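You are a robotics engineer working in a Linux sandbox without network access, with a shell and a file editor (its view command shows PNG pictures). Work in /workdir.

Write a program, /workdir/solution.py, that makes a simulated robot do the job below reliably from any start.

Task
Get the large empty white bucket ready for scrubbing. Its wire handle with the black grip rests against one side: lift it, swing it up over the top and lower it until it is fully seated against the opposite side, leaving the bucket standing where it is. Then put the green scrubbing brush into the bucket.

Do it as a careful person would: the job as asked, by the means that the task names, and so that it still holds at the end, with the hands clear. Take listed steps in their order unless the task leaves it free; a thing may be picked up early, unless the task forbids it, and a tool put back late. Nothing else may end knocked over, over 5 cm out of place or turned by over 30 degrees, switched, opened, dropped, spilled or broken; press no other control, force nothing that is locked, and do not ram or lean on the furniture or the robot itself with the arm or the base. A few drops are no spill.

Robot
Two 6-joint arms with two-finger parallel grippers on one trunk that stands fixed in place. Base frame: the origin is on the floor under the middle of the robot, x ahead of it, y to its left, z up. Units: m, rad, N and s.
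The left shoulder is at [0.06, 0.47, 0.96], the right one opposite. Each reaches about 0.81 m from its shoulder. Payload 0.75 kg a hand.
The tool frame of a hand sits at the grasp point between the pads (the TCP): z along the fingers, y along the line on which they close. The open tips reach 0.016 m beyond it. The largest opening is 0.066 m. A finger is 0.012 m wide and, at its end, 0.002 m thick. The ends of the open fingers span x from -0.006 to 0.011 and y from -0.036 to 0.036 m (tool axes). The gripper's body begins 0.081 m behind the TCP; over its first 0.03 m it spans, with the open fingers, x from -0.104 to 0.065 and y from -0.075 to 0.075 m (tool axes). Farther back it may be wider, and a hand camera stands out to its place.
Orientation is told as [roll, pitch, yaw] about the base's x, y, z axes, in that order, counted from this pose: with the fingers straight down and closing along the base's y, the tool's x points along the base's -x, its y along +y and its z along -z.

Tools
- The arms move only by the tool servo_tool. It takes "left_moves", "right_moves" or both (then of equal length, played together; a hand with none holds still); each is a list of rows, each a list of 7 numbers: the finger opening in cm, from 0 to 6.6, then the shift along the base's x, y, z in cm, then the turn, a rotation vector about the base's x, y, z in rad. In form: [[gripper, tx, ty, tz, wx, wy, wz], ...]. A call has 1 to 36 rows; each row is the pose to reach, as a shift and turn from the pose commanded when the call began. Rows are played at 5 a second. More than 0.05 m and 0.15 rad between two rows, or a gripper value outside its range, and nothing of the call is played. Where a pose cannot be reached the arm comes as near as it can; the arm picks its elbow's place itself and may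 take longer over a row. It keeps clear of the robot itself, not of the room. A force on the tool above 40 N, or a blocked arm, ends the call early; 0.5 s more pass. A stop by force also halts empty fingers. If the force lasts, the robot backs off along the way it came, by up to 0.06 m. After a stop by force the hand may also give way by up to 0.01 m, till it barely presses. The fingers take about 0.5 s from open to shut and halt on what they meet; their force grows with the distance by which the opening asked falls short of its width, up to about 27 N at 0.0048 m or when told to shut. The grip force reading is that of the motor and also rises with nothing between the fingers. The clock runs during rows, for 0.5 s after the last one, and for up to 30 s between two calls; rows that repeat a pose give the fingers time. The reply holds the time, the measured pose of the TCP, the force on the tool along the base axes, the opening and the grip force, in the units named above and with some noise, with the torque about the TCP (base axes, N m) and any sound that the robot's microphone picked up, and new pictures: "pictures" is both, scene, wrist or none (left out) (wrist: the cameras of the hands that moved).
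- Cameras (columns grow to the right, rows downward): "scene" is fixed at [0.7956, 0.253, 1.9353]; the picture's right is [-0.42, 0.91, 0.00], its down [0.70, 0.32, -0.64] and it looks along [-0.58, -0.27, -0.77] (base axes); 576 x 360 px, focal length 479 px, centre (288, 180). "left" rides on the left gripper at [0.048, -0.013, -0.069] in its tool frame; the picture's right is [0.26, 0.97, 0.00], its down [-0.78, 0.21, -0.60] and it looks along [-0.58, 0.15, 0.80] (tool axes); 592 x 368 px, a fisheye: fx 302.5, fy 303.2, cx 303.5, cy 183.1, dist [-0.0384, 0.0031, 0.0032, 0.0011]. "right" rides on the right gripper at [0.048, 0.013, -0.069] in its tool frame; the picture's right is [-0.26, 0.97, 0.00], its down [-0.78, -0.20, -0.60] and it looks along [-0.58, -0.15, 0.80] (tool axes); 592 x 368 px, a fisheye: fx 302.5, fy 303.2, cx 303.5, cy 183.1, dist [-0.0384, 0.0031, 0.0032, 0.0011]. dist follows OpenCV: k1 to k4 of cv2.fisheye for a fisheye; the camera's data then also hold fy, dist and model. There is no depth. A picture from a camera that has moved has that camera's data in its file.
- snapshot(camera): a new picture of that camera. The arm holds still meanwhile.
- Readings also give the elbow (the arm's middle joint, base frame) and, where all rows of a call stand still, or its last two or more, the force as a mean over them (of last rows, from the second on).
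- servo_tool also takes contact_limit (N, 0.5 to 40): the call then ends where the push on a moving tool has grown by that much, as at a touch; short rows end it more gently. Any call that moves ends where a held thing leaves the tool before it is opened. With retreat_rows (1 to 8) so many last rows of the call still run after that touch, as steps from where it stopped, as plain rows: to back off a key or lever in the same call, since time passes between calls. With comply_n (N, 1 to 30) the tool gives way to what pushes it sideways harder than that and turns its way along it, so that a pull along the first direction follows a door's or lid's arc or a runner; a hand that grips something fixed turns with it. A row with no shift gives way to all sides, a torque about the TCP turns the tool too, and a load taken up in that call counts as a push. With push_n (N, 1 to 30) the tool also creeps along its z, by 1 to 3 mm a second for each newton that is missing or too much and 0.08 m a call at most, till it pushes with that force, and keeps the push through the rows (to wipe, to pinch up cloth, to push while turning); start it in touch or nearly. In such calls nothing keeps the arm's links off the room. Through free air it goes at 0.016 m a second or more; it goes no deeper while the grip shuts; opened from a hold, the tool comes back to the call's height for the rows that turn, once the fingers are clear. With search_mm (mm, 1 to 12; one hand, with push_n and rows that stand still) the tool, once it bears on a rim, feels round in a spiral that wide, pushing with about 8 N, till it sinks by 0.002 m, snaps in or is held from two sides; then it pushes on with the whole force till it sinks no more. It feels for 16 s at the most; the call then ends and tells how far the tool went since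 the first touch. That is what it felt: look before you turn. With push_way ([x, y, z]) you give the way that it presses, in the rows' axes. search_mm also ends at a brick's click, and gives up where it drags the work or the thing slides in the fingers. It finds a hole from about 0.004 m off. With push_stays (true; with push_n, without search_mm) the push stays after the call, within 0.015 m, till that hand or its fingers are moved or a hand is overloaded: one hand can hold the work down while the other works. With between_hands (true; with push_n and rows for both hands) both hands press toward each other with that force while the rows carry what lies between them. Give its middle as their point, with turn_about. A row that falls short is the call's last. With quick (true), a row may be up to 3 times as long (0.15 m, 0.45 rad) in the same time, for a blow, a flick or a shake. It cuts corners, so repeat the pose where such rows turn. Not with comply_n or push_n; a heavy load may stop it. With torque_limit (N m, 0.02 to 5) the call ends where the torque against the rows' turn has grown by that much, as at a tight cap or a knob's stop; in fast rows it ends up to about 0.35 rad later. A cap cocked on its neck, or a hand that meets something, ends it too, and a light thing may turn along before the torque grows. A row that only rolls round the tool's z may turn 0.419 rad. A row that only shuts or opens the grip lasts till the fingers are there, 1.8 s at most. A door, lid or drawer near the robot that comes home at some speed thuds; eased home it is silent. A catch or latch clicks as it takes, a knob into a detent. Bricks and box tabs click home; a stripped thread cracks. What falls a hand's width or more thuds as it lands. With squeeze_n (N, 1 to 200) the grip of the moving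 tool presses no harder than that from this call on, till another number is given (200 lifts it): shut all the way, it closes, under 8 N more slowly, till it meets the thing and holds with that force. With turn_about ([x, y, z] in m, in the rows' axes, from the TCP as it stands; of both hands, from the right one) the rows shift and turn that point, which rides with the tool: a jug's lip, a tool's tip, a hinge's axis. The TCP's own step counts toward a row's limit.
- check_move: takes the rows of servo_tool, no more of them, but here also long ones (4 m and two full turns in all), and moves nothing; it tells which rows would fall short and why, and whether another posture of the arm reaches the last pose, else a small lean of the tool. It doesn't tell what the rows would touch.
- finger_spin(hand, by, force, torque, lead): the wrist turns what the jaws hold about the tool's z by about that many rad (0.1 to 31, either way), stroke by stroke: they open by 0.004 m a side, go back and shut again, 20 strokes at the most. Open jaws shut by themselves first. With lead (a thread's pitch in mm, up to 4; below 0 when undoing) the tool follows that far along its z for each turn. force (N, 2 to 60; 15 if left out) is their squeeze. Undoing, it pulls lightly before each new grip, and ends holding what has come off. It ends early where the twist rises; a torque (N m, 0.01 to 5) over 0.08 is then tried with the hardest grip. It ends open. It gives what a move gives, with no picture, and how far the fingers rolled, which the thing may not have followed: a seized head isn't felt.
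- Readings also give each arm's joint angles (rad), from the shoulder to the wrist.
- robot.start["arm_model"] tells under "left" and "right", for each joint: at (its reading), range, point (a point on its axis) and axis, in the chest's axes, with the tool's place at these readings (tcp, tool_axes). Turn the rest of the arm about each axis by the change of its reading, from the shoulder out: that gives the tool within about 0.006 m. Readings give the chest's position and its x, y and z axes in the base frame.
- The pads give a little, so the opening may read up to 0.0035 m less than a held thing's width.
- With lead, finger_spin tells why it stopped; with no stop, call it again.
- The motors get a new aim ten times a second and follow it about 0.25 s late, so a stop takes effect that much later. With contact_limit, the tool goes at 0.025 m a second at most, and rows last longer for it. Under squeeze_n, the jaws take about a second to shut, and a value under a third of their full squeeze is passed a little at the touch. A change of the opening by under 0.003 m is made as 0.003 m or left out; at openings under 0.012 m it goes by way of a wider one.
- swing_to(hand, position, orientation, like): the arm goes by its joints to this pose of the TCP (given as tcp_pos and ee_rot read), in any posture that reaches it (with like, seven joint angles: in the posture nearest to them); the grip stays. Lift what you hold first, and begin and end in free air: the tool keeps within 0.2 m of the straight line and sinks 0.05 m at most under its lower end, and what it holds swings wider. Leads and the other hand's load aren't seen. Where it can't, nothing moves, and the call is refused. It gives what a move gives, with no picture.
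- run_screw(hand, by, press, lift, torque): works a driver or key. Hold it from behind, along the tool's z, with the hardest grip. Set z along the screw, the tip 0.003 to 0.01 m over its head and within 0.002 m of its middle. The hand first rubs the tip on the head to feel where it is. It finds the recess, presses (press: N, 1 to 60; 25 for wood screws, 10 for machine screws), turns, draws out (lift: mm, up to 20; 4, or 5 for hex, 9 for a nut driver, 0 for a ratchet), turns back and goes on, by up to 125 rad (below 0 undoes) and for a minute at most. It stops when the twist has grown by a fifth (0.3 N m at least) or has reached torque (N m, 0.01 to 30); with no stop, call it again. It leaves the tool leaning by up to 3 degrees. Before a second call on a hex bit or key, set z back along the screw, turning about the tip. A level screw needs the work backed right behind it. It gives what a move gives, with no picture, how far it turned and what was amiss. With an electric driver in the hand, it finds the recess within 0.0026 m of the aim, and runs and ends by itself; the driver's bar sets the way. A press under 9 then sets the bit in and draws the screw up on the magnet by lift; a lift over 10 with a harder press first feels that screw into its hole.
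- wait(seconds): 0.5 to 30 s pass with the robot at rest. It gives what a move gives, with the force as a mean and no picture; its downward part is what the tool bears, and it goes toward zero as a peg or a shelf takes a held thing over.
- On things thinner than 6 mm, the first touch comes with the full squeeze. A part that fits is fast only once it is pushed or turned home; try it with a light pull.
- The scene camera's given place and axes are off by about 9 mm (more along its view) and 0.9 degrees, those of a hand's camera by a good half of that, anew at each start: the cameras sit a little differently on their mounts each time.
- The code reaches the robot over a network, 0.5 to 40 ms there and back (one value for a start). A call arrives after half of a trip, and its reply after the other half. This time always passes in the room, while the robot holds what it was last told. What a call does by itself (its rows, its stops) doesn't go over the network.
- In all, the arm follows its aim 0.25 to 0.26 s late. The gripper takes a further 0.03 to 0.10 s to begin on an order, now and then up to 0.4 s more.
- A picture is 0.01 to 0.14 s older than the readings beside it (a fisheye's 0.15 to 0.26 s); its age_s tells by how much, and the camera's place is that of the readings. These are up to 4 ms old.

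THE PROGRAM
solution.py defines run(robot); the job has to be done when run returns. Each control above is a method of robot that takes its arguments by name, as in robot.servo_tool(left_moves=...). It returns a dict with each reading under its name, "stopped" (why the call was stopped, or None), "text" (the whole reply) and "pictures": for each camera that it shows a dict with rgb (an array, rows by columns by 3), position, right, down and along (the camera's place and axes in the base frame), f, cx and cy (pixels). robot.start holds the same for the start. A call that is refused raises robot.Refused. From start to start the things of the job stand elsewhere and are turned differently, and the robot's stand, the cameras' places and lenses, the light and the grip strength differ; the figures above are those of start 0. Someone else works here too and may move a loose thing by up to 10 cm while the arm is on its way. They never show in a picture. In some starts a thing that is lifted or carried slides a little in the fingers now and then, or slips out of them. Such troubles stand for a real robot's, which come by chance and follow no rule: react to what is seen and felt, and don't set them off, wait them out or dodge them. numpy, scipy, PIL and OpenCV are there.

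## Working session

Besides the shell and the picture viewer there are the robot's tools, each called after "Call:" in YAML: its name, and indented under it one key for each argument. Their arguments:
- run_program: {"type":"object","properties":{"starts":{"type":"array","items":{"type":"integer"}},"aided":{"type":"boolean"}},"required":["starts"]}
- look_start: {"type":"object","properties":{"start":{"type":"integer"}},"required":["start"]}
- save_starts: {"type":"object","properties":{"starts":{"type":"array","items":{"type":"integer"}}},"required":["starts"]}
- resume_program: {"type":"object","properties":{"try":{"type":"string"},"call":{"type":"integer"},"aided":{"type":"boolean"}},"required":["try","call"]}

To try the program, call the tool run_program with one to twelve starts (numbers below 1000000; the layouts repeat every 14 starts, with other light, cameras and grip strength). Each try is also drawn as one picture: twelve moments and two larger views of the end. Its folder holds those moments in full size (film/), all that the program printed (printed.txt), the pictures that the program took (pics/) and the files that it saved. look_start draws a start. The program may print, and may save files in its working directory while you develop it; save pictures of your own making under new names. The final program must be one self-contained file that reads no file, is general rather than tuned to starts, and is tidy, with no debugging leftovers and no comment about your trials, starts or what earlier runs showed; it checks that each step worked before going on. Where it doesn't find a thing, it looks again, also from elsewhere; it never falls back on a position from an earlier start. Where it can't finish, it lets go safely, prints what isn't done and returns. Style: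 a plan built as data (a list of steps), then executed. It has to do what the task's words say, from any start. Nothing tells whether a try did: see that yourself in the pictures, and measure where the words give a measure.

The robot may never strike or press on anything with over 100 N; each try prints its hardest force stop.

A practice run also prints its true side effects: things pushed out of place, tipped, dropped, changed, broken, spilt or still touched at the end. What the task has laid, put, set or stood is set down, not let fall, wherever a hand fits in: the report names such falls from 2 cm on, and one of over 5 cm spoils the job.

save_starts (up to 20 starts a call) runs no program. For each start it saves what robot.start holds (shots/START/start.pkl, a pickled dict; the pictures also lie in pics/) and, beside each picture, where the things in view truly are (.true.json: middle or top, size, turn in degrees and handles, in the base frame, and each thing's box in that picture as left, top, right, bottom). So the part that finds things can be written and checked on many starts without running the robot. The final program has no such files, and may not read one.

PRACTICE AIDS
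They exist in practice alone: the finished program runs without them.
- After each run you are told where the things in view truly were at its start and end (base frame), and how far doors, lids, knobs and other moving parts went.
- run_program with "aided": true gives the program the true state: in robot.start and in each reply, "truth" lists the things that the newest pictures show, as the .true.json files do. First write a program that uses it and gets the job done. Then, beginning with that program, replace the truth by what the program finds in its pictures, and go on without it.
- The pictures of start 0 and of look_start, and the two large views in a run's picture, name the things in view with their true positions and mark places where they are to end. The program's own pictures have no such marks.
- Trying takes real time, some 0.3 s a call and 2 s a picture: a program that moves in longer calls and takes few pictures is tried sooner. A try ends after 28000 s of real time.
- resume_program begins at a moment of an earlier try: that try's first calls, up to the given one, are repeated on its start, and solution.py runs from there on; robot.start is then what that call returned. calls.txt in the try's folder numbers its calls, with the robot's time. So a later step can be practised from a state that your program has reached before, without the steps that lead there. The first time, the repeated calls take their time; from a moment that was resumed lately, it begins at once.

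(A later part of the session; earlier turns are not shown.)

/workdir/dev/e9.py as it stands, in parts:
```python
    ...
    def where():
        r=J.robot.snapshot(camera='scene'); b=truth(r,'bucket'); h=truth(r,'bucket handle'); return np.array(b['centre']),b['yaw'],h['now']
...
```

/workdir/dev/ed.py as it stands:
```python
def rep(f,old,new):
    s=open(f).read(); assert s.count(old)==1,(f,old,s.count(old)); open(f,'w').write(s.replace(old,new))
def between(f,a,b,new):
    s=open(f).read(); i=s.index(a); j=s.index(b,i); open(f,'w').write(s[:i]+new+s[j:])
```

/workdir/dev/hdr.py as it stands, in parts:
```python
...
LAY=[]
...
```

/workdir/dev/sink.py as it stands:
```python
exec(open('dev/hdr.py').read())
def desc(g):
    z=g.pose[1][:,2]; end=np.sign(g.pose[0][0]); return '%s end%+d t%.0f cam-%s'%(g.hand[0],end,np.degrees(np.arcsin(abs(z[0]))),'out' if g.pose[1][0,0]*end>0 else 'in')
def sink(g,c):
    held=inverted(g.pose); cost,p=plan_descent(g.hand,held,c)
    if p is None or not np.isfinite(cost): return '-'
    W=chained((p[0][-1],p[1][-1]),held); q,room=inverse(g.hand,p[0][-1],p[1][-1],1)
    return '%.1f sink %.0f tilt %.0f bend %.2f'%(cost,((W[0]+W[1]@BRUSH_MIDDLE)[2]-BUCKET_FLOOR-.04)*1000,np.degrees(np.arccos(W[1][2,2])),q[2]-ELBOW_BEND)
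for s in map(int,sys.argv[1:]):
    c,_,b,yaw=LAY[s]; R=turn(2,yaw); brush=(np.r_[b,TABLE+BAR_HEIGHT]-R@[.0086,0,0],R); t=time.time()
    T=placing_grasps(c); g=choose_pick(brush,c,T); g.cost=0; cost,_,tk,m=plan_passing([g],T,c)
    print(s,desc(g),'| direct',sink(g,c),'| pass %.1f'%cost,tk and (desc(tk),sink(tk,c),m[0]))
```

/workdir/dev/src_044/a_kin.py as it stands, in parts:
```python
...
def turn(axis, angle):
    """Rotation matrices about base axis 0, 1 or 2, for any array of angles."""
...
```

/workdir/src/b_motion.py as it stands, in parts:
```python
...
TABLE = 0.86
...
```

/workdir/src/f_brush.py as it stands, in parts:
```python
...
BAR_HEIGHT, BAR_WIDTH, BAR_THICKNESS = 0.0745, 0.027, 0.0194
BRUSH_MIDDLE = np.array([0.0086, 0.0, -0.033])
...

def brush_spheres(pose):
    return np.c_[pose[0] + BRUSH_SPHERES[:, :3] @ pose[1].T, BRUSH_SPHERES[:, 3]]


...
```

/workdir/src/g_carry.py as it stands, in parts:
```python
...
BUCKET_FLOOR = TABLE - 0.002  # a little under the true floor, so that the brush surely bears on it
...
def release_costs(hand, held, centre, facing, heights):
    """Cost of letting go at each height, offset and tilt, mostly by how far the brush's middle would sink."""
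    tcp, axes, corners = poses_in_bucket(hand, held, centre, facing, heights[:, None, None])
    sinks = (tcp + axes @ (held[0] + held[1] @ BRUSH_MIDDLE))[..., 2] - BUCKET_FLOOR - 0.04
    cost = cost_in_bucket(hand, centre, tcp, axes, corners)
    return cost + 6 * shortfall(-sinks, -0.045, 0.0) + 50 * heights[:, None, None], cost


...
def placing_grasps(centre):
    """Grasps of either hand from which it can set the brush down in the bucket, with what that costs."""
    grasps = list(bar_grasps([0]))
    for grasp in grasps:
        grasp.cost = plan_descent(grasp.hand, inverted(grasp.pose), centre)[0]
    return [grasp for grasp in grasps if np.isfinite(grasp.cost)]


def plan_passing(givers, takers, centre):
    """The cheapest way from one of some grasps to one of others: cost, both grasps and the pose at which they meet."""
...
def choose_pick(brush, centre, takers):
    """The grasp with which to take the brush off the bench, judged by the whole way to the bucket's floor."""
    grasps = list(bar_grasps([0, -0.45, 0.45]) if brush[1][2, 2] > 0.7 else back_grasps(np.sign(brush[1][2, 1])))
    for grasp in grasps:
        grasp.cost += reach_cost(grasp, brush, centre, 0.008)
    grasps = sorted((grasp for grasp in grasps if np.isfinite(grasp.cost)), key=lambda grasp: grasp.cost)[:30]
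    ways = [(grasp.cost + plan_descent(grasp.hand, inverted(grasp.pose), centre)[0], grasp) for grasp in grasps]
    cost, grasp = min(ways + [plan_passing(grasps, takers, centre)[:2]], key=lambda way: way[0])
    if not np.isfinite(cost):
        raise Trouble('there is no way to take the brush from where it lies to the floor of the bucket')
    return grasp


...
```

```bash
cd /workdir; cat > dev/t.py <<'E'
from ed import *
rep('src/g_carry.py','''    sinks = (tcp + axes @ (held[0] + held[1] @ BRUSH_MIDDLE))[..., 2] - BUCKET_FLOOR - 0.04
''','''    at_rest = BUCKET_FLOOR + np.where(stands(axes @ held[1]), 0.04, 0.024)
    sinks = (tcp + axes @ (held[0] + held[1] @ BRUSH_MIDDLE))[..., 2] - at_rest
''')
rep('src/g_carry.py',"if brush[1][2, 2] > 0.7 else","if stands(brush[1]) else")
rep('src/f_brush.py','''def brush_spheres(pose):''','''def stands(axes):
    """Whether a brush that is turned so comes to rest on its bristles rather than on its side."""
    return axes[..., 2, 2] > 0.7


def brush_spheres(pose):''')
E
python3 -c "
import sys; sys.path.insert(0,'dev'); exec(open('dev/t.py').read())"
python3 dev/sink.py 0 1 2 3 4 5 6 > /tmp/a.txt & python3 dev/sink.py 7 8 9 10 11 12 13 > /tmp/b.txt; wait; cat /tmp/a.txt /tmp/b.txt | sed -e 's/array//g'
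cat > dev/sink2.py <<'E'
exec(open('dev/sink.py').read().split('for s in')[0])
rng=np.random.default_rng(int(sys.argv[1]))
for s in map(int,sys.argv[2:]):
  for k in range(5):
    c,_,b,yaw=LAY[s]; c=c+rng.normal(size=2)*.007; b=b+rng.normal(size=2)*.01; R=turn(2,yaw+rng.normal()*.03); brush=(np.r_[b,TABLE+BAR_HEIGHT]-R@[.0086,0,0],R)
    T=placing_grasps(c)
    try: g=choose_pick(brush,c,T)
    except Trouble: print(s,c,'NO WAY',len(T)); continue
    g.cost=0; cost,_,tk,m=plan_passing([g],T,c)
    print(s,c,len(T),desc(g),'| direct',sink(g,c),'| pass %.1f'%cost,tk and (desc(tk),sink(tk,c),m[0]))
E
python3 dev/sink2.py 0 9 10 > /tmp/a.txt & python3 dev/sink2.py 1 13 9 > /tmp/b.txt; wait; cat /tmp/a.txt /tmp/b.txt | sed -e 's/array//g'
```

```text
0 l end-1 t58 cam-in | direct - | pass 2.5 ('r end+1 t15 cam-out', '1.2 sink 13 tilt 9 bend 1.20', ([0.39 , 0.105, 1.   ]))
1 l end-1 t58 cam-in | direct - | pass 2.6 ('r end+1 t15 cam-out', '1.2 sink 13 tilt 9 bend 1.19', ([0.39, 0.14, 1.  ]))
2 l end-1 t0 cam-in | direct 2.5 sink 21 tilt 16 bend 0.99 | pass 8.2 ('r end+1 t58 cam-out', '5.5 sink 38 tilt 37 bend 0.87', ([0.39, 0.07, 1.24]))
3 l end-1 t45 cam-in | direct - | pass 4.4 ('r end+1 t30 cam-out', '2.7 sink 24 tilt 19 bend 0.93', ([0.345, 0.175, 1.   ]))
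4 l end+1 t45 cam-in | direct - | pass 4.5 ('r end-1 t30 cam-out', '2.7 sink 26 tilt 21 bend 0.80', ([0.39 , 0.175, 1.   ]))
5 l end+1 t58 cam-in | direct - | pass 4.1 ('r end-1 t15 cam-out', '1.9 sink 16 tilt 12 bend 0.97', ([0.345, 0.14 , 1.   ]))
6 l end+1 t30 cam-in | direct 6.8 sink 42 tilt 44 bend 0.58 | pass 6.2 ('r end-1 t45 cam-out', '3.6 sink 30 tilt 26 bend 0.84', ([0.3 , 0.21, 1.  ]))
7 l end+1 t45 cam-in | direct - | pass 4.1 ('r end-1 t30 cam-out', '2.4 sink 26 tilt 21 bend 0.90', ([0.345, 0.175, 1.   ]))
8 l end-1 t58 cam-in | direct - | pass 4.4 ('r end+1 t30 cam-out', '2.8 sink 24 tilt 19 bend 0.93', ([0.39, 0.21, 1.  ]))
9 l end-1 t30 cam-in | direct - | pass 8.1 ('r end+1 t58 cam-out', '6.0 sink 38 tilt 37 bend 0.77', ([0.39, 0.21, 1.  ]))
10 l end-1 t0 cam-in | direct 5.6 sink 36 tilt 24 bend 0.84 | pass 7.9 ('r end+1 t58 cam-out', '5.2 sink 38 tilt 37 bend 0.96', ([0.39, 0.07, 1.24]))
11 l end-1 t58 cam-in | direct - | pass 3.6 ('r end+1 t30 cam-out', '1.9 sink 24 tilt 19 bend 1.16', ([0.3  , 0.175, 1.   ]))
12 l end+1 t45 cam-in | direct - | pass 4.5 ('r end-1 t30 cam-out', '2.7 sink 26 tilt 21 bend 0.79', ([0.39 , 0.175, 1.   ]))
13 l end+1 t15 cam-in | direct 5.9 sink 36 tilt 34 bend 0.76 | pass 7.8 ('r end-1 t58 cam-out', '5.1 sink 38 tilt 37 bend 0.60', ([0.3 , 0.21, 1.  ]))
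9 [ 0.491 -0.047] 15 l end-1 t30 cam-in | direct - | pass 8.1 ('r end+1 t58 cam-out', '6.0 sink 38 tilt 37 bend 0.77', ([0.39, 0.21, 1.  ]))
9 [ 0.493 -0.037] 13 l end-1 t58 cam-out | direct - | pass 8.8 ('r end+1 t15 cam-in', '5.9 sink 36 tilt 34 bend 0.74', ([ 0.48, -0.07,  1.24]))
9 [ 0.486 -0.046] 15 l end-1 t30 cam-in | direct - | pass 7.9 ('r end+1 t58 cam-out', '5.9 sink 38 tilt 37 bend 0.79', ([0.39, 0.21, 1.  ]))
9 [ 0.485 -0.05 ] 16 l end-1 t30 cam-in | direct - | pass 7.8 ('r end+1 t58 cam-out', '5.7 sink 38 tilt 37 bend 0.82', ([0.39, 0.21, 1.  ]))
9 [ 0.489 -0.036] 13 l end-1 t58 cam-out | direct - | pass 8.7 ('r end+1 t15 cam-in', '5.9 sink 36 tilt 34 bend 0.76', ([ 0.48, -0.07,  1.24]))
10 [ 0.406 -0.02 ] 32 l end-1 t0 cam-in | direct 5.7 sink 36 tilt 24 bend 0.80 | pass 7.7 ('r end+1 t58 cam-out', '5.1 sink 38 tilt 37 bend 0.98', ([0.3 , 0.21, 1.  ]))
10 [ 0.398 -0.016] 33 l end-1 t0 cam-in | direct 5.5 sink 36 tilt 24 bend 0.86 | pass 7.8 ('r end+1 t58 cam-out', '5.1 sink 38 tilt 37 bend 0.99', ([0.39, 0.07, 1.24]))
10 [ 0.407 -0.02 ] 32 l end-1 t0 cam-in | direct 5.7 sink 36 tilt 24 bend 0.80 | pass 7.8 ('r end+1 t58 cam-out', '5.2 sink 38 tilt 37 bend 0.97', ([0.3 , 0.21, 1.  ]))
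10 [ 0.396 -0.004] 33 l end-1 t0 cam-in | direct 5.2 sink 34 tilt 21 bend 0.83 | pass 8.0 ('r end+1 t58 cam-out', '5.3 sink 38 tilt 37 bend 0.98', ([0.39, 0.07, 1.24]))
10 [ 0.403 -0.005] 33 l end-1 t0 cam-in | direct 5.4 sink 34 tilt 21 bend 0.80 | pass 8.0 ('r end+1 t58 cam-out', '5.3 sink 38 tilt 37 bend 0.96', ([0.39, 0.07, 1.24]))
13 [0.462 0.016] 22 l end+1 t15 cam-in | direct 5.6 sink 36 tilt 34 bend 0.72 | pass 8.0 ('r end-1 t58 cam-out', '5.2 sink 38 tilt 37 bend 0.54', ([0.3 , 0.21, 1.  ]))
13 [0.463 0.006] 23 l end+1 t15 cam-in | direct 6.0 sink 36 tilt 34 bend 0.72 | pass 7.8 ('r end-1 t58 cam-out', '5.1 sink 38 tilt 37 bend 0.61', ([0.3 , 0.21, 1.  ]))
13 [0.46  0.014] 23 l end+1 t15 cam-in | direct 5.6 sink 36 tilt 34 bend 0.72 | pass 7.9 ('r end-1 t58 cam-out', '5.2 sink 38 tilt 37 bend 0.57', ([0.3 , 0.21, 1.  ]))
13 [0.464 0.01 ] 22 l end+1 t15 cam-in | direct 5.9 sink 36 tilt 34 bend 0.74 | pass 7.9 ('r end-1 t58 cam-out', '5.2 sink 38 tilt 37 bend 0.57', ([0.3 , 0.21, 1.  ]))
13 [0.46  0.008] 24 l end+1 t15 cam-in | direct 5.9 sink 36 tilt 34 bend 0.75 | pass 7.5 ('r end-1 t45 cam-out', '4.5 sink 30 tilt 26 bend 0.63', ([0.48, 0.  , 1.24]))
9 [ 0.477 -0.047] 16 l end-1 t30 cam-in | direct - | pass 7.6 ('r end+1 t58 cam-out', '5.6 sink 38 tilt 37 bend 0.85', ([0.39, 0.21, 1.  ]))
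9 [ 0.505 -0.054] 14 l end+1 t0 cam-in | direct - | pass 7.1 ('r end-1 t58 cam-out', '4.8 sink 38 tilt 37 bend 0.75', ([0.39 , 0.175, 1.   ]))
9 [ 0.495 -0.05 ] 14 l end-1 t30 cam-in | direct - | pass 8.1 ('r end+1 t58 cam-out', '6.0 sink 38 tilt 37 bend 0.76', ([0.39, 0.21, 1.  ]))
9 [ 0.481 -0.051] 16 l end-1 t30 cam-in | direct - | pass 7.6 ('r end+1 t58 cam-out', '5.6 sink 38 tilt 37 bend 0.84', ([0.39, 0.21, 1.  ]))
9 [ 0.491 -0.046] 15 l end-1 t30 cam-in | direct - | pass 8.1 ('r end+1 t58 cam-out', '6.0 sink 38 tilt 37 bend 0.76', ([0.39, 0.21, 1.  ]))
```

```bash
cd /workdir && cat src/*.py > solution.py && python3 -m py_compile solution.py && wc -l solution.py && awk 'length>120' solution.py | head && mkdir -p dev/src_054 && cp src/*.py dev/src_054/ && cp solution.py dev/final_054.py && sed -n 1,330p solution.py
```

```text
1745 solution.py
"""Swings the bucket's wire handle over to its other side, then sets the scrubbing brush down in the bucket.

The bucket, its handle and the brush are found by laying their outlines on the edges in the cameras' pictures, which
also tells how the arms' readings err. One fingertip lifts the wire and bears it all the way round. The brush is taken
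by its bar, passed to the other hand if that one reaches the bucket's floor better, and let go once it bears there.
The steps are listed in PLAN, at the end of this file.
"""
import copy
import itertools
from collections import Counter
from contextlib import suppress
from dataclasses import dataclass
from typing import Callable

import cv2
import numpy as np
from scipy.ndimage import minimum_filter, uniform_filter1d
from scipy.spatial.transform import Rotation

# ----------------------------------------------------------------------------
# Geometry helpers
# ----------------------------------------------------------------------------
X, Y, Z = np.eye(3)


def unit(v):
    v = np.asarray(v, float)
    return v / (np.linalg.norm(v, axis=-1, keepdims=True) + 1e-12)


def norm(v):
    return np.linalg.norm(v, axis=-1)


def wrap(angle):
    return (angle + np.pi) % (2 * np.pi) - np.pi


def turn(axis, angle):
    """Rotation matrices about base axis 0, 1 or 2, for any array of angles."""
    angle = np.asarray(angle, float)
    i, j = (axis + 1) % 3, (axis + 2) % 3
    m = np.zeros(angle.shape + (3, 3))
    m[..., axis, axis] = 1
    m[..., i, i] = m[..., j, j] = np.cos(angle)
    m[..., j, i] = np.sin(angle)
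    m[..., i, j] = -m[..., j, i]
    return m


def from_rotvec(w):
    return cv2.Rodrigues(np.array(w, float))[0]


def to_rotvec(m):
    return Rotation.from_matrix(m).as_rotvec()


def frame(z, y):
    """Axes with the given z, and y as near to the given one as can be."""
    z = unit(z)
    y = unit(y - z * np.sum(z * y, -1, keepdims=True))
    y, z = np.broadcast_arrays(y, z)
    return np.stack([np.cross(y, z), y, z], -1)


def apply(axes, v):
    return np.einsum('...ij,...j->...i', axes, v)


# ----------------------------------------------------------------------------
# The arms: kinematics and shape
# ----------------------------------------------------------------------------
SHOULDER = {'left': np.array([0.06, 0.47, 0.96]), 'right': np.array([0.06, -0.47, 0.96])}
READING_SIGN = {'left': np.array([-1, 1, 1, -1, 1, -1]), 'right': np.ones(6)}
OTHER = {'left': 'right', 'right': 'left'}
UPPER_ARM, FOREARM, HAND, ELBOW_BEND = 0.30585, 0.3, 0.2, 0.19595
JOINT_LOW = np.array([-3.054, -1.815, 0.035, -3.054, -1.8326, -3.054])
JOINT_HIGH = np.array([3.054, 1.2217, 3.1067, 3.054, 2.199, 3.054])
FINGERS_DOWN = np.diag([-1.0, 1.0, -1.0])
FINGERTIP = np.array([0.0039, 0.0, 0.016])
OPEN = 0.066


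def forward(hand, q):
    """TCP, tool axes, elbow and wrist for joint angles (..., 6)."""
    q = np.moveaxis(np.asarray(q, float), -1, 0)
    base = turn(2, q[0])
    elbow = SHOULDER[hand] + (base @ turn(1, q[1] + ELBOW_BEND))[..., 2] * UPPER_ARM
    axes = base @ turn(1, q[1] + q[2])
    wrist = elbow + axes[..., 2] * FOREARM
    axes = axes @ turn(2, q[3]) @ turn(1, q[4]) @ turn(2, q[5])
    return wrist + axes[..., 2] * HAND, axes, elbow, wrist


def inverse(hand, tcp, axes, flip):
    """Joint angles for tool poses (flip: sign of the wrist's bend), and how far they are from any limit."""
    w = tcp - axes[..., 2] * HAND - SHOULDER[hand]
    d = np.clip(norm(w), 0.05, UPPER_ARM + FOREARM - 1e-5)
    q0 = np.arctan2(w[..., 1], w[..., 0])
    q1 = (np.arctan2(norm(w[..., :2]), w[..., 2]) - ELBOW_BEND
          - np.arccos((UPPER_ARM ** 2 + d ** 2 - FOREARM ** 2) / (2 * UPPER_ARM * d)))
    bend = np.pi - np.arccos((UPPER_ARM ** 2 + FOREARM ** 2 - d ** 2) / (2 * UPPER_ARM * FOREARM))
    m = np.swapaxes(turn(2, q0) @ turn(1, q1 + bend + ELBOW_BEND), -1, -2) @ axes
    q = np.stack([q0, q1, bend + ELBOW_BEND,
                  np.arctan2(flip * m[..., 1, 2], flip * m[..., 0, 2]),
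                  flip * np.arccos(np.clip(m[..., 2, 2], -1, 1)),
                  np.arctan2(flip * m[..., 2, 1], -flip * m[..., 2, 0])], -1)
    room = np.minimum(q - JOINT_LOW, JOINT_HIGH - q).min(-1)
    return q, np.minimum.reduce([room, bend - 0.2, abs(q[..., 4]) - 0.15, 3 * (norm(w[..., :2]) - 0.07)])


def hand_spheres(hand, gap):
    """Spheres (x, y, z, radius) in tool axes that cover the hand."""
    side = np.sign(SHOULDER[hand][1])
    body = [[0.002, y, -0.088, 0.024] for y in (-0.058, -0.03, 0, 0.03, 0.058)]
    body += [[0.054, -0.013 * side, -0.077, 0.016], [0.04, -0.013 * side, -0.1, 0.018],
             [-0.078, 0, -0.112, 0.03], [-0.04, 0, -0.112, 0.02],
             [0, 0, -0.12, 0.032], [0, 0, -0.16, 0.03], [0, 0, -0.2, 0.034]]
    for s in (-1, 1):
        body += [[0, s * (gap / 2 + 0.016), -0.05, 0.024], [0.002, s * (gap / 2 + 0.009), -0.015, 0.013],
                 [0.004, s * (gap / 2 + 0.003), 0.009, 0.007]]
    return np.array(body)


def arm_spheres(hand, q, tool):
    """Centres (..., n, 3) and radii (n) of the spheres that cover the arm and the given tool spheres."""
    tcp, axes, elbow, wrist = forward(hand, q)
    along = np.linspace(0, 1, 9)[:-1, None]
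    fore = elbow[..., None, :] + (wrist - elbow)[..., None, :] * along
    upper = SHOULDER[hand] + (elbow - SHOULDER[hand])[..., None, :] * along[5::2]
    held = tcp[..., None, :] + tool[:, :3] @ np.swapaxes(axes, -1, -2)
    return np.concatenate([upper, fore, held], -2), np.r_[0.05, 0.05, 0.045, 0.04, [0.031] * 6, tool[:, 3]]


# ----------------------------------------------------------------------------
# Obstacles and paths
# ----------------------------------------------------------------------------
TABLE = 0.86
BUCKET_HEIGHT, RIM_RADIUS, FOOT_RADIUS, WALL_SLOPE = 0.265, 0.140, 0.1043, 0.1174


def outside(*gaps):
    """Distance to a solid from the distances to each of its faces."""
    gaps = np.stack(np.broadcast_arrays(*gaps), -1)
    return norm(np.maximum(gaps, 0)) + np.minimum(gaps.max(-1), 0)


def room_distance(p):
    """Distance to the bench, the things along its back, and the robot's pole and pedestals."""
    x, y, z = np.moveaxis(p, -1, 0)
    return np.minimum.reduce([
        z - TABLE,
        outside(0.62 - x, 0.02 - y, z - 1.0),
        outside(outside(0.64 - x, 0.6 - y) - 0.1, z - 1.07),
        np.hypot(x + 0.1, y) - 0.05,
        outside(np.hypot(x - 0.06, abs(y) - 0.47) - 0.07, z - 0.97)])


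def bucket_distance(p, centre, hollow=False):
    """Distance to the bucket: to its wall alone, or to a solid that also holds its lowered handle."""
    r, z = norm(p[..., :2] - centre), p[..., 2] - TABLE
    wall = FOOT_RADIUS + np.clip(z, 0, BUCKET_HEIGHT) * (RIM_RADIUS - FOOT_RADIUS) / BUCKET_HEIGHT
    if hollow:
        return outside(abs(r - wall + 0.003) - 0.003, z - BUCKET_HEIGHT)
    return outside(r - wall - 0.015, z - BUCKET_HEIGHT)


def sphere_distance(p, centres, radii):
    return (norm(p[..., None, :] - centres) - radii).min(-1)


def fall_risk(p, centre):
    """Grows with the height from which a thing would fall here, and with the chance that it would leave the bench.

    The bench is known to reach as near to the robot as the foot of the bucket that stands on it.
    """
    fall, inward = p[..., 2] - TABLE - 0.04, p[..., 0] - centre[0] + FOOT_RADIUS
    return fall + 2.5 * np.maximum(np.minimum(0.03 + fall / 2, FOOT_RADIUS) - inward, 0)


def joint_line(corners, step):
    return np.vstack([corners[:1]] + [np.linspace(a, b, int(abs(b - a).max() / step) + 2)[1:]
                                      for a, b in zip(corners, corners[1:])])


def joint_length(path):
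    return norm(np.diff(path, axis=-2)).sum(-1)


def within_limits(q):
    return np.clip(q, JOINT_LOW + [0.1, 0.1, 0.5, 0.1, 0.1, 0.1], JOINT_HIGH - 0.1)


def free_of(clearance, margin, ends):
    """A function that tells whether a joint path keeps the margin, as far as its two ends allow."""
    at_ends = clearance(ends)

    def free(corners):
        line = joint_line(corners, 0.04)
        needed = np.minimum((at_ends - 0.004 + 0.06 * norm(line[:, None] - ends)).min(1), margin)
        flips = line[1:][line[1:, 4] * line[:-1, 4] <= 0]
        bent = forward('left', line)[3] - SHOULDER['left']
        return ((clearance(line) >= needed).all() and (norm(bent[:, :2]) > 0.05).all()
                and (len(flips) == 0 or clearance(flips).min() > 2 * margin))
    return free


def plan_path(start, goal, free, cost):
    """Corner points of a free joint path, straight if it can be and else of low cost; None if there is none."""
    if free([start, goal]):
        return [start, goal]
    rng, found, lowest = np.random.default_rng(), None, np.inf
    for spread in np.repeat([0.25, 0.4, 0.6, 0.9], 150):
        corners = np.array([start, goal] if rng.random() < 0.6 else [start + (goal - start) * rng.random()])
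        corners = within_limits(corners + spread * (rng.normal(size=corners.shape) * [0.7, 0.7, 0.7, 1, 1, 1]
                                                    - [0, 0.5, 0, 0, 0, 0]))
        path = np.vstack([start, corners, goal])
        price = cost(joint_line(path, 0.15))
        if price < lowest and abs(corners[:, 4]).min() > 0.3 and free(path):
            found, lowest = path, price
        if found is not None and rng.random() < 0.01:
            break
    return found


def ease_path(corners, free, cost):
    """Bends and smooths a free path, by ever smaller tries, wherever that lowers its cost."""
    rng, path = np.random.default_rng(), joint_line(corners, 0.15)
    along = np.linspace(0, 1, len(path))[1:-1, None]
    for size in np.geomspace(0.3, 0.02, 200):
        bumps = np.exp(-((along - rng.random((60, 1, 1))) / rng.uniform(0.08, 0.4, (60, 1, 1))) ** 2)
        tries = np.tile(path, (60, 1, 1))
        tries[:, 1:-1] = within_limits(path[1:-1] + bumps * (
            np.diff(path, 2, axis=0) / 3 + np.sin(np.pi * along) * rng.normal(size=(60, 1, 6)) * size))
        gains = cost(path) - cost(tries)
        path = next((tries[i] for i in np.argsort(-gains)[:3] if gains[i] > 0 and free(tries[i])), path)
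    return path


# ----------------------------------------------------------------------------
# Driving an arm
# ----------------------------------------------------------------------------
class Trouble(Exception):
    """A step did not go as it should."""


class Arm:
    """Drives one arm by its joints, making up for the errors of their readings and for the way they trail."""

    def __init__(self, robot, hand):
        self.robot, self.hand = robot, hand
        self.reading = robot.start
        self.error = np.zeros(6)
        self.learnt_lag = np.zeros((2, 6))
        self.home = self.aim = self.read_q
        self.adrift = True
        self.gap = OPEN
        self.load = np.zeros((0, 4))

    @property
    def read_q(self):
        return np.array(self.reading[self.hand + '_joint angles'])[[0, 1, 3, 4, 5, 6]] * READING_SIGN[self.hand]

    @property
    def q(self):
        return self.read_q + self.error

    @property
    def pose(self):
        return forward(self.hand, self.q)[:2]

    @property
    def opening(self):
        return self.reading[self.hand + '_finger_gap']

    @property
    def has_brush(self):
        return self.gap == 0 and 0.011 < self.opening < 0.042

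    def spheres(self, q=None):
        tool = np.vstack([hand_spheres(self.hand, self.opening), self.load])
        return arm_spheres(self.hand, self.q if q is None else q, tool)

    def lag(self, q):
        """How far each joint rests from its command after turning up (row 0) or down (row 1)."""
        tcp, _, elbow, wrist = forward(self.hand, q)
        lever = ((tcp + elbow + wrist) / 3 - SHOULDER[self.hand]) @ [np.cos(q[0]), np.sin(q[0]), 0]
        return self.learnt_lag + np.array([[-0.002, -0.0075 + 0.035 * lever, -0.001, -0.003, -0.002, -0.002],
                                           [0.004, 0.0105 + 0.09 * lever, 0.012, 0.002, 0.007, 0.004]])

    def fell_short(self):
        return Trouble(f"the {self.hand} arm fell short ({self.reading['stopped'] or 'it was not stopped'})")

    def _play(self, aims, gaps):
        """Plays joint aims as rows of servo_tool; False if the arm was stopped."""
        while len(aims):
            tcp, axes = forward(self.hand, np.vstack([self.aim, aims[:36]]))[:2]
            turns = to_rotvec(axes[1:] @ axes[0].T)
            n = int(np.argmax(np.r_[norm(turns) > 2.5, True]))
            rows = np.c_[np.clip(gaps[:n] * 100, 0, 6.6), (tcp[1:n + 1] - tcp[0]) * 100, turns[:n]]
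            self.reading = self.robot.servo_tool(**{self.hand + '_moves': rows.tolist()})
            self.aim, self.gap, aims, gaps = aims[n - 1], gaps[n - 1], aims[n:], gaps[n:]
            if self.reading['stopped'] or 'out of reach' in self.reading['text']:
                self.aim, self.adrift = self.read_q, True
                return False
        return True

    def follow(self, path, step=0.01, gaps=None):
        """Follows postures (and finger openings) by about a step (m) each row; False if it was stopped."""
        self.anchor()
        gaps = np.full(len(path), self.gap) if gaps is None else gaps
        corners = np.vstack([np.r_[self.read_q, self.gap], np.c_[path - self.error, gaps]])
        fine = joint_line(corners, 0.003)
        tcp, axes = forward(self.hand, fine[:, :6])[:2]
        turns = norm(to_rotvec(axes[1:] @ np.swapaxes(axes[:-1], 1, 2)))
        way = np.cumsum(np.maximum(norm(np.diff(tcp, axis=0)) / step, turns / min(6 * step, 0.1)))
        rows = fine[np.r_[1 + np.searchsorted(way, np.linspace(0, way[-1], int(way[-1]) + 2)[1:-1]), -1]]
        aims, at, aim, moved = [], self.read_q, np.r_[self.aim, self.gap], np.zeros(6)
        for row in rows:
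            q, lag = row[:6], self.lag(row[:6])
            due = abs(q - at) > 0.0015
            moved = np.where(due, np.where((q - at) * moved > 0, moved, 0) + q - at, moved)
            new = np.r_[np.where(due, q - np.where(q > at, lag[0], lag[1]), aim[:6]), row[6]]
            tcp, axes = forward(self.hand, [aim[:6], new[:6]])[:2]
            parts = int(max(norm(tcp[1] - tcp[0]) / 0.04, norm(to_rotvec(axes[1] @ axes[0].T)) / 0.13)) + 1
            aims.extend(np.linspace(aim, new, parts + 1)[1:])
            at, aim = np.where(due, q, at), new
        aims = np.array(aims)
        if not self._play(np.clip(aims[:, :6], JOINT_LOW + 0.005, JOINT_HIGH - 0.005), aims[:, 6]):
```

Call:
run_program:
  starts: [7000,7001,7002,7003,7004,7005,7006,7007,7008,7009,7010,7011]
  aided: false

```text
start 7000: the program ran to its end; ended at 215 s after 139 calls; force stops 0; side effects: none; picture: runs/054_start7000/film.png
truly, at the start (base frame, m): bucket handle middle [0.325, -0.165, 1.098], turned to 93.0 degrees (shut 93.0, open -93.0); scrubbing brush middle [0.365, 0.089, 0.902], turned -65.0 degrees; bucket middle [0.458, -0.17, 0.992], turned -92.0 degrees; wooden spoon middle [0.481, 0.48, 0.868], turned 88.0 degrees; bench burner knob middle [0.632, 0.278, 0.923], turned to 0.0 degrees (shut 0.0, open 160.0)
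truly, at the end (base frame, m): bucket handle middle [0.59, -0.178, 1.098], turned to -93.0 degrees (shut 93.0, open -93.0); scrubbing brush middle [0.458, -0.172, 0.906], turned -143.0 degrees; bucket middle [0.457, -0.172, 0.992], turned -93.0 degrees; wooden spoon middle [0.481, 0.48, 0.868], turned 88.0 degrees
truly, parts that move: bucket handle turns from 93 (shut) to -93 (open) degrees: 93 at the start, -93 to 93 on the way, -93 at the end; bench burner knob turns from 0 (shut) to 160 (open) degrees: 0 at the start, 0 to 0 on the way, 0 at the end; bench burner spark button slides from 0 (shut) to 6 (open) mm: -0 at the start, -0 to -0 on the way, -0 at the end
Done: the handle is seated on the other side and the brush is in the bucket.

start 7001: the program ran to its end; ended at 233 s after 142 calls; force stops 0; side effects: none; picture: runs/054_start7001/film.png
truly, at the start (base frame, m): bucket handle middle [0.304, -0.146, 1.098], turned to 93.0 degrees (shut 93.0, open -93.0); scrubbing brush middle [0.505, 0.128, 0.902], turned 13.0 degrees; bucket middle [0.437, -0.142, 0.992], turned -88.0 degrees; wooden spoon middle [0.545, 0.426, 0.868], turned 88.0 degrees
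truly, at the end (base frame, m): bucket handle middle [0.569, -0.14, 1.098], turned to -93.0 degrees (shut 93.0, open -93.0); scrubbing brush middle [0.436, -0.142, 0.906], turned -137.0 degrees; bucket middle [0.436, -0.145, 0.992], turned -88.0 degrees; wooden spoon middle [0.545, 0.426, 0.868], turned 88.0 degrees
truly, parts that move: bucket handle turns from 93 (shut) to -93 (open) degrees: 93 at the start, -93 to 93 on the way, -93 at the end; bench burner knob turns from 0 (shut) to 160 (open) degrees: 0 at the start, 0 to 0 on the way, 0 at the end; bench burner spark button slides from 0 (shut) to 6 (open) mm: -0 at the start, -0 to -0 on the way, -0 at the end
Done: the handle is seated on the other side and the brush is in the bucket.

start 7002: the program ran to its end; ended at 184 s after 110 calls; force stops 0; side effects: none; picture: runs/054_start7002/film.png
truly, at the start (base frame, m): bucket handle middle [0.245, 0.069, 1.098], turned to 93.0 degrees (shut 93.0, open -93.0); scrubbing brush middle [0.336, 0.31, 0.902], turned 152.0 degrees; bucket middle [0.372, 0.032, 0.992], turned -106.0 degrees; wooden spoon middle [0.472, 0.53, 0.868], turned 88.0 degrees; bench burner knob middle [0.632, 0.328, 0.923], turned to 0.0 degrees (shut 0.0, open 160.0)
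truly, at the end (base frame, m): bucket handle middle [0.499, -0.005, 1.098], turned to -93.0 degrees (shut 93.0, open -93.0); scrubbing brush middle [0.361, 0.048, 0.906], turned 125.0 degrees; bucket middle [0.372, 0.031, 0.992], turned -106.0 degrees; wooden spoon middle [0.472, 0.53, 0.868], turned 88.0 degrees; bench burner knob middle [0.632, 0.328, 0.923], turned to 0.0 degrees (shut 0.0, open 160.0)
truly, parts that move: bucket handle turns from 93 (shut) to -93 (open) degrees: 93 at the start, -93 to 93 on the way, -93 at the end; bench burner knob turns from 0 (shut) to 160 (open) degrees: 0 at the start, 0 to 0 on the way, 0 at the end; bench burner spark button slides from 0 (shut) to 6 (open) mm: -0 at the start, -0 to -0 on the way, -0 at the end
Done: the handle is seated on the other side and the brush is in the bucket.

start 7003: the program ran to its end; ended at 219 s after 143 calls; force stops 0; side effects: none; picture: runs/054_start7003/film.png
truly, at the start (base frame, m): bucket handle middle [0.364, 0.019, 1.098], turned to 93.0 degrees (shut 93.0, open -93.0); scrubbing brush middle [0.387, 0.36, 0.902], turned -54.0 degrees; bucket middle [0.444, -0.087, 0.992], turned -143.0 degrees; wooden spoon middle [0.56, 0.58, 0.868], turned 88.0 degrees
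truly, at the end (base frame, m): bucket handle middle [0.523, -0.193, 1.098], turned to -93.0 degrees (shut 93.0, open -93.0); scrubbing brush middle [0.452, -0.076, 0.906], turned -133.0 degrees; bucket middle [0.443, -0.087, 0.992], turned -143.0 degrees; wooden spoon middle [0.56, 0.58, 0.868], turned 88.0 degrees
truly, parts that move: bucket handle turns from 93 (shut) to -93 (open) degrees: 93 at the start, -93 to 93 on the way, -93 at the end; bench burner knob turns from 0 (shut) to 160 (open) degrees: 0 at the start, 0 to 0 on the way, 0 at the end; bench burner spark button slides from 0 (shut) to 6 (open) mm: -0 at the start, -0 to -0 on the way, -0 at the end
Done: the handle is seated on the other side and the brush is in the bucket.

start 7004: the program ran to its end; ended at 223 s after 138 calls; force stops 0; side effects: none; picture: runs/054_start7004/film.png
truly, at the start (base frame, m): bucket handle middle [0.425, 0.021, 1.098], turned to 93.0 degrees (shut 93.0, open -93.0); scrubbing brush middle [0.391, 0.277, 0.902], turned 71.0 degrees; bucket middle [0.482, -0.099, 0.992], turned -155.0 degrees
truly, at the end (base frame, m): bucket handle middle [0.535, -0.219, 1.098], turned to -93.0 degrees (shut 93.0, open -93.0); scrubbing brush middle [0.482, -0.105, 0.906], turned 42.0 degrees; bucket middle [0.48, -0.099, 0.992], turned -155.0 degrees
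truly, parts that move: bucket handle turns from 93 (shut) to -93 (open) degrees: 93 at the start, -93 to 93 on the way, -93 at the end; bench burner knob turns from 0 (shut) to 160 (open) degrees: 0 at the start, 0 to 0 on the way, 0 at the end; bench burner spark button slides from 0 (shut) to 6 (open) mm: -0 at the start, -0 to -0 on the way, -0 at the end
Done: the handle is seated on the other side and the brush is in the bucket.

start 7005: the program ran to its end; ended at 227 s after 143 calls; force stops 0; side effects: none; picture: runs/054_start7005/film.png
truly, at the start (base frame, m): bucket handle middle [0.32, -0.02, 1.098], turned to 93.0 degrees (shut 93.0, open -93.0); scrubbing brush middle [0.431, 0.307, 0.902], turned 177.0 degrees; bucket middle [0.437, -0.084, 0.992], turned -119.0 degrees; wooden spoon middle [0.545, 0.539, 0.868], turned 88.0 degrees; bench burner knob middle [0.632, 0.378, 0.923], turned to 0.0 degrees (shut 0.0, open 160.0)
truly, at the end (base frame, m): bucket handle middle [0.553, -0.148, 1.098], turned to -93.0 degrees (shut 93.0, open -93.0); scrubbing brush middle [0.45, -0.071, 0.906], turned 48.0 degrees; bucket middle [0.437, -0.084, 0.992], turned -119.0 degrees; wooden spoon middle [0.545, 0.539, 0.868], turned 88.0 degrees; bench burner knob middle [0.632, 0.378, 0.923], turned to 0.0 degrees (shut 0.0, open 160.0)
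truly, parts that move: bucket handle turns from 93 (shut) to -93 (open) degrees: 93 at the start, -93 to 93 on the way, -93 at the end; bench burner knob turns from 0 (shut) to 160 (open) degrees: 0 at the start, 0 to 0 on the way, 0 at the end; bench burner spark button slides from 0 (shut) to 6 (open) mm: -0 at the start, -0 to -0 on the way, -0 at the end
Done: the handle is seated on the other side and the brush is in the bucket.

start 7006: the program ran to its end; ended at 222 s after 125 calls; force stops 0; side effects: none; picture: runs/054_start7006/film.png
truly, at the start (base frame, m): bucket handle middle [0.309, -0.046, 1.098], turned to 93.0 degrees (shut 93.0, open -93.0); scrubbing brush middle [0.38, 0.24, 0.902], turned 156.0 degrees; bucket middle [0.438, -0.015, 0.992], turned -77.0 degrees; wooden spoon middle [0.469, 0.63, 0.868], turned 88.0 degrees; bench burner knob middle [0.632, 0.428, 0.923], turned to 0.0 degrees (shut 0.0, open 160.0); bench burner spark button middle [0.634, 0.32, 0.923], slid to -0.0 (shut 0.0, open 0.006)
truly, at the end (base frame, m): bucket handle middle [0.562, 0.021, 1.098], turned to -93.0 degrees (shut 93.0, open -93.0); scrubbing brush middle [0.426, 0.006, 0.906], turned 131.0 degrees; bucket middle [0.433, -0.009, 0.992], turned -77.0 degrees; wooden spoon middle [0.469, 0.63, 0.868], turned 88.0 degrees; bench burner knob middle [0.632, 0.428, 0.923], turned to 0.0 degrees (shut 0.0, open 160.0); bench burner spark button middle [0.634, 0.32, 0.923], slid to -0.0 (shut 0.0, open 0.006)
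truly, parts that move: bucket handle turns from 93 (shut) to -93 (open) degrees: 93 at the start, -93 to 93 on the way, -93 at the end; bench burner knob turns from 0 (shut) to 160 (open) degrees: 0 at the start, 0 to 0 on the way, 0 at the end; bench burner spark button slides from 0 (shut) to 6 (open) mm: -0 at the start, -0 to -0 on the way, -0 at the end
Could not pick up the brush: the brush is not where it was.
Done: the handle is seated on the other side and the brush is in the bucket.

start 7007: the program ran to its end; ended at 225 s after 139 calls; force stops 0; side effects: none; picture: runs/054_start7007/film.png
truly, at the start (base frame, m): bucket handle middle [0.379, 0.036, 1.098], turned to 93.0 degrees (shut 93.0, open -93.0); scrubbing brush middle [0.368, 0.398, 0.902], turned -157.0 degrees; bucket middle [0.445, -0.079, 0.992], turned -150.0 degrees; wooden spoon middle [0.516, 0.58, 0.868], turned 88.0 degrees; bench burner knob middle [0.632, 0.378, 0.923], turned to 0.0 degrees (shut 0.0, open 160.0)
truly, at the end (base frame, m): bucket handle middle [0.51, -0.194, 1.098], turned to -93.0 degrees (shut 93.0, open -93.0); scrubbing brush middle [0.451, -0.08, 0.906], turned 48.0 degrees; bucket middle [0.445, -0.079, 0.992], turned -150.0 degrees; wooden spoon middle [0.516, 0.58, 0.868], turned 88.0 degrees; bench burner knob middle [0.632, 0.378, 0.923], turned to 0.0 degrees (shut 0.0, open 160.0)
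truly, parts that move: bucket handle turns from 93 (shut) to -93 (open) degrees: 93 at the start, -93 to 93 on the way, -93 at the end; bench burner knob turns from 0 (shut) to 160 (open) degrees: 0 at the start, 0 to 0 on the way, 0 at the end; bench burner spark button slides from 0 (shut) to 6 (open) mm: -0 at the start, -0 to -0 on the way, -0 at the end
Done: the handle is seated on the other side and the brush is in the bucket.

start 7008: the program ran to its end; ended at 224 s after 143 calls; force stops 0; side effects: none; picture: runs/054_start7008/film.png
truly, at the start (base frame, m): bucket handle middle [0.364, 0.023, 1.098], turned to 93.0 degrees (shut 93.0, open -93.0); scrubbing brush middle [0.442, 0.282, 0.902], turned -19.0 degrees; bucket middle [0.442, -0.084, 0.992], turned -144.0 degrees; wooden spoon middle [0.49, 0.53, 0.868], turned 88.0 degrees
truly, at the end (base frame, m): bucket handle middle [0.519, -0.192, 1.098], turned to -93.0 degrees (shut 93.0, open -93.0); scrubbing brush middle [0.443, -0.082, 0.906], turned -135.0 degrees; bucket middle [0.441, -0.084, 0.992], turned -144.0 degrees
truly, parts that move: bucket handle turns from 93 (shut) to -93 (open) degrees: 93 at the start, -93 to 93 on the way, -93 at the end; bench burner knob turns from 0 (shut) to 160 (open) degrees: 0 at the start, 0 to 0 on the way, 0 at the end; bench burner spark button slides from 0 (shut) to 6 (open) mm: -0 at the start, -0 to -0 on the way, -0 at the end
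Done: the handle is seated on the other side and the brush is in the bucket.

start 7009: the program ran to its end; ended at 215 s after 139 calls; force stops 0; side effects: none; picture: runs/054_start7009/film.png
truly, at the start (base frame, m): bucket handle middle [0.442, 0.078, 1.098], turned to 93.0 degrees (shut 93.0, open -93.0); scrubbing brush middle [0.494, 0.234, 0.902], turned -69.0 degrees; bucket middle [0.49, -0.046, 0.992], turned -159.0 degrees; wooden spoon middle [0.55, 0.58, 0.868], turned 88.0 degrees
truly, at the end (base frame, m): bucket handle middle [0.534, -0.17, 1.098], turned to -93.0 degrees (shut 93.0, open -93.0); scrubbing brush middle [0.483, -0.055, 0.906], turned 43.0 degrees; bucket middle [0.488, -0.046, 0.992], turned -160.0 degrees; wooden spoon middle [0.55, 0.58, 0.868], turned 88.0 degrees
truly, parts that move: bucket handle turns from 93 (shut) to -93 (open) degrees: 93 at the start, -93 to 93 on the way, -93 at the end; bench burner spark button slides from 0 (shut) to 6 (open) mm: -0 at the start, -0 to -0 on the way, -0 at the end; bench burner knob turns from 0 (shut) to 160 (open) degrees: 0 at the start, 0 to 0 on the way, 0 at the end
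Done: the handle is seated on the other side and the brush is in the bucket.

start 7010: the program ran to its end; ended at 182 s after 107 calls; force stops 0; side effects: brush was dropped, not set down; scrubbing brush was let fall 36 cm into its place; picture: runs/054_start7010/film.png
truly, at the start (base frame, m): bucket handle middle [0.287, -0.076, 1.098], turned to 93.0 degrees (shut 93.0, open -93.0); scrubbing brush middle [0.343, 0.272, 0.902], turned 152.0 degrees; bucket middle [0.405, -0.015, 0.992], turned -63.0 degrees; wooden spoon middle [0.452, 0.63, 0.868], turned 88.0 degrees; bench burner knob middle [0.632, 0.428, 0.923], turned to 0.0 degrees (shut 0.0, open 160.0); bench burner spark button middle [0.634, 0.32, 0.923], slid to -0.0 (shut 0.0, open 0.006)
truly, at the end (base frame, m): bucket handle middle [0.531, 0.036, 1.098], turned to -93.0 degrees (shut 93.0, open -93.0); scrubbing brush middle [0.405, -0.029, 0.89], turned -10.0 degrees; bucket middle [0.414, -0.028, 0.992], turned -61.0 degrees; wooden spoon middle [0.452, 0.63, 0.868], turned 88.0 degrees; bench burner knob middle [0.632, 0.428, 0.923], turned to 0.0 degrees (shut 0.0, open 160.0); bench burner spark button middle [0.634, 0.32, 0.923], slid to -0.0 (shut 0.0, open 0.006)
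truly, parts that move: bucket handle turns from 93 (shut) to -93 (open) degrees: 93 at the start, -93 to 93 on the way, -93 at the end; bench burner knob turns from 0 (shut) to 160 (open) degrees: 0 at the start, 0 to 0 on the way, 0 at the end; bench burner spark button slides from 0 (shut) to 6 (open) mm: -0 at the start, -0 to -0 on the way, -0 at the end
Done: the handle is seated on the other side and the brush is in the bucket.

start 7011: the program ran to its end; ended at 226 s after 138 calls; force stops 0; side effects: none; picture: runs/054_start7011/film.png
truly, at the start (base frame, m): bucket handle middle [0.251, -0.107, 1.098], turned to 93.0 degrees (shut 93.0, open -93.0); scrubbing brush middle [0.473, 0.309, 0.902], turned -29.0 degrees; bucket middle [0.381, -0.079, 0.992], turned -78.0 degrees; wooden spoon middle [0.505, 0.58, 0.868], turned 88.0 degrees; bench burner knob middle [0.632, 0.378, 0.923], turned to 0.0 degrees (shut 0.0, open 160.0)
truly, at the end (base frame, m): bucket handle middle [0.51, -0.05, 1.098], turned to -93.0 degrees (shut 93.0, open -93.0); scrubbing brush middle [0.388, -0.067, 0.906], turned -127.0 degrees; bucket middle [0.381, -0.078, 0.992], turned -78.0 degrees; wooden spoon middle [0.505, 0.58, 0.868], turned 88.0 degrees; bench burner knob middle [0.632, 0.378, 0.923], turned to 0.0 degrees (shut 0.0, open 160.0)
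truly, parts that move: bucket handle turns from 93 (shut) to -93 (open) degrees: 93 at the start, -93 to 93 on the way, -93 at the end; bench burner knob turns from 0 (shut) to 160 (open) degrees: 0 at the start, 0 to 0 on the way, 0 at the end; bench burner spark button slides from 0 (shut) to 6 (open) mm: -0 at the start, -0 to -0 on the way, -0 at the end
Done: the handle is seated on the other side and the brush is in the bucket.
```

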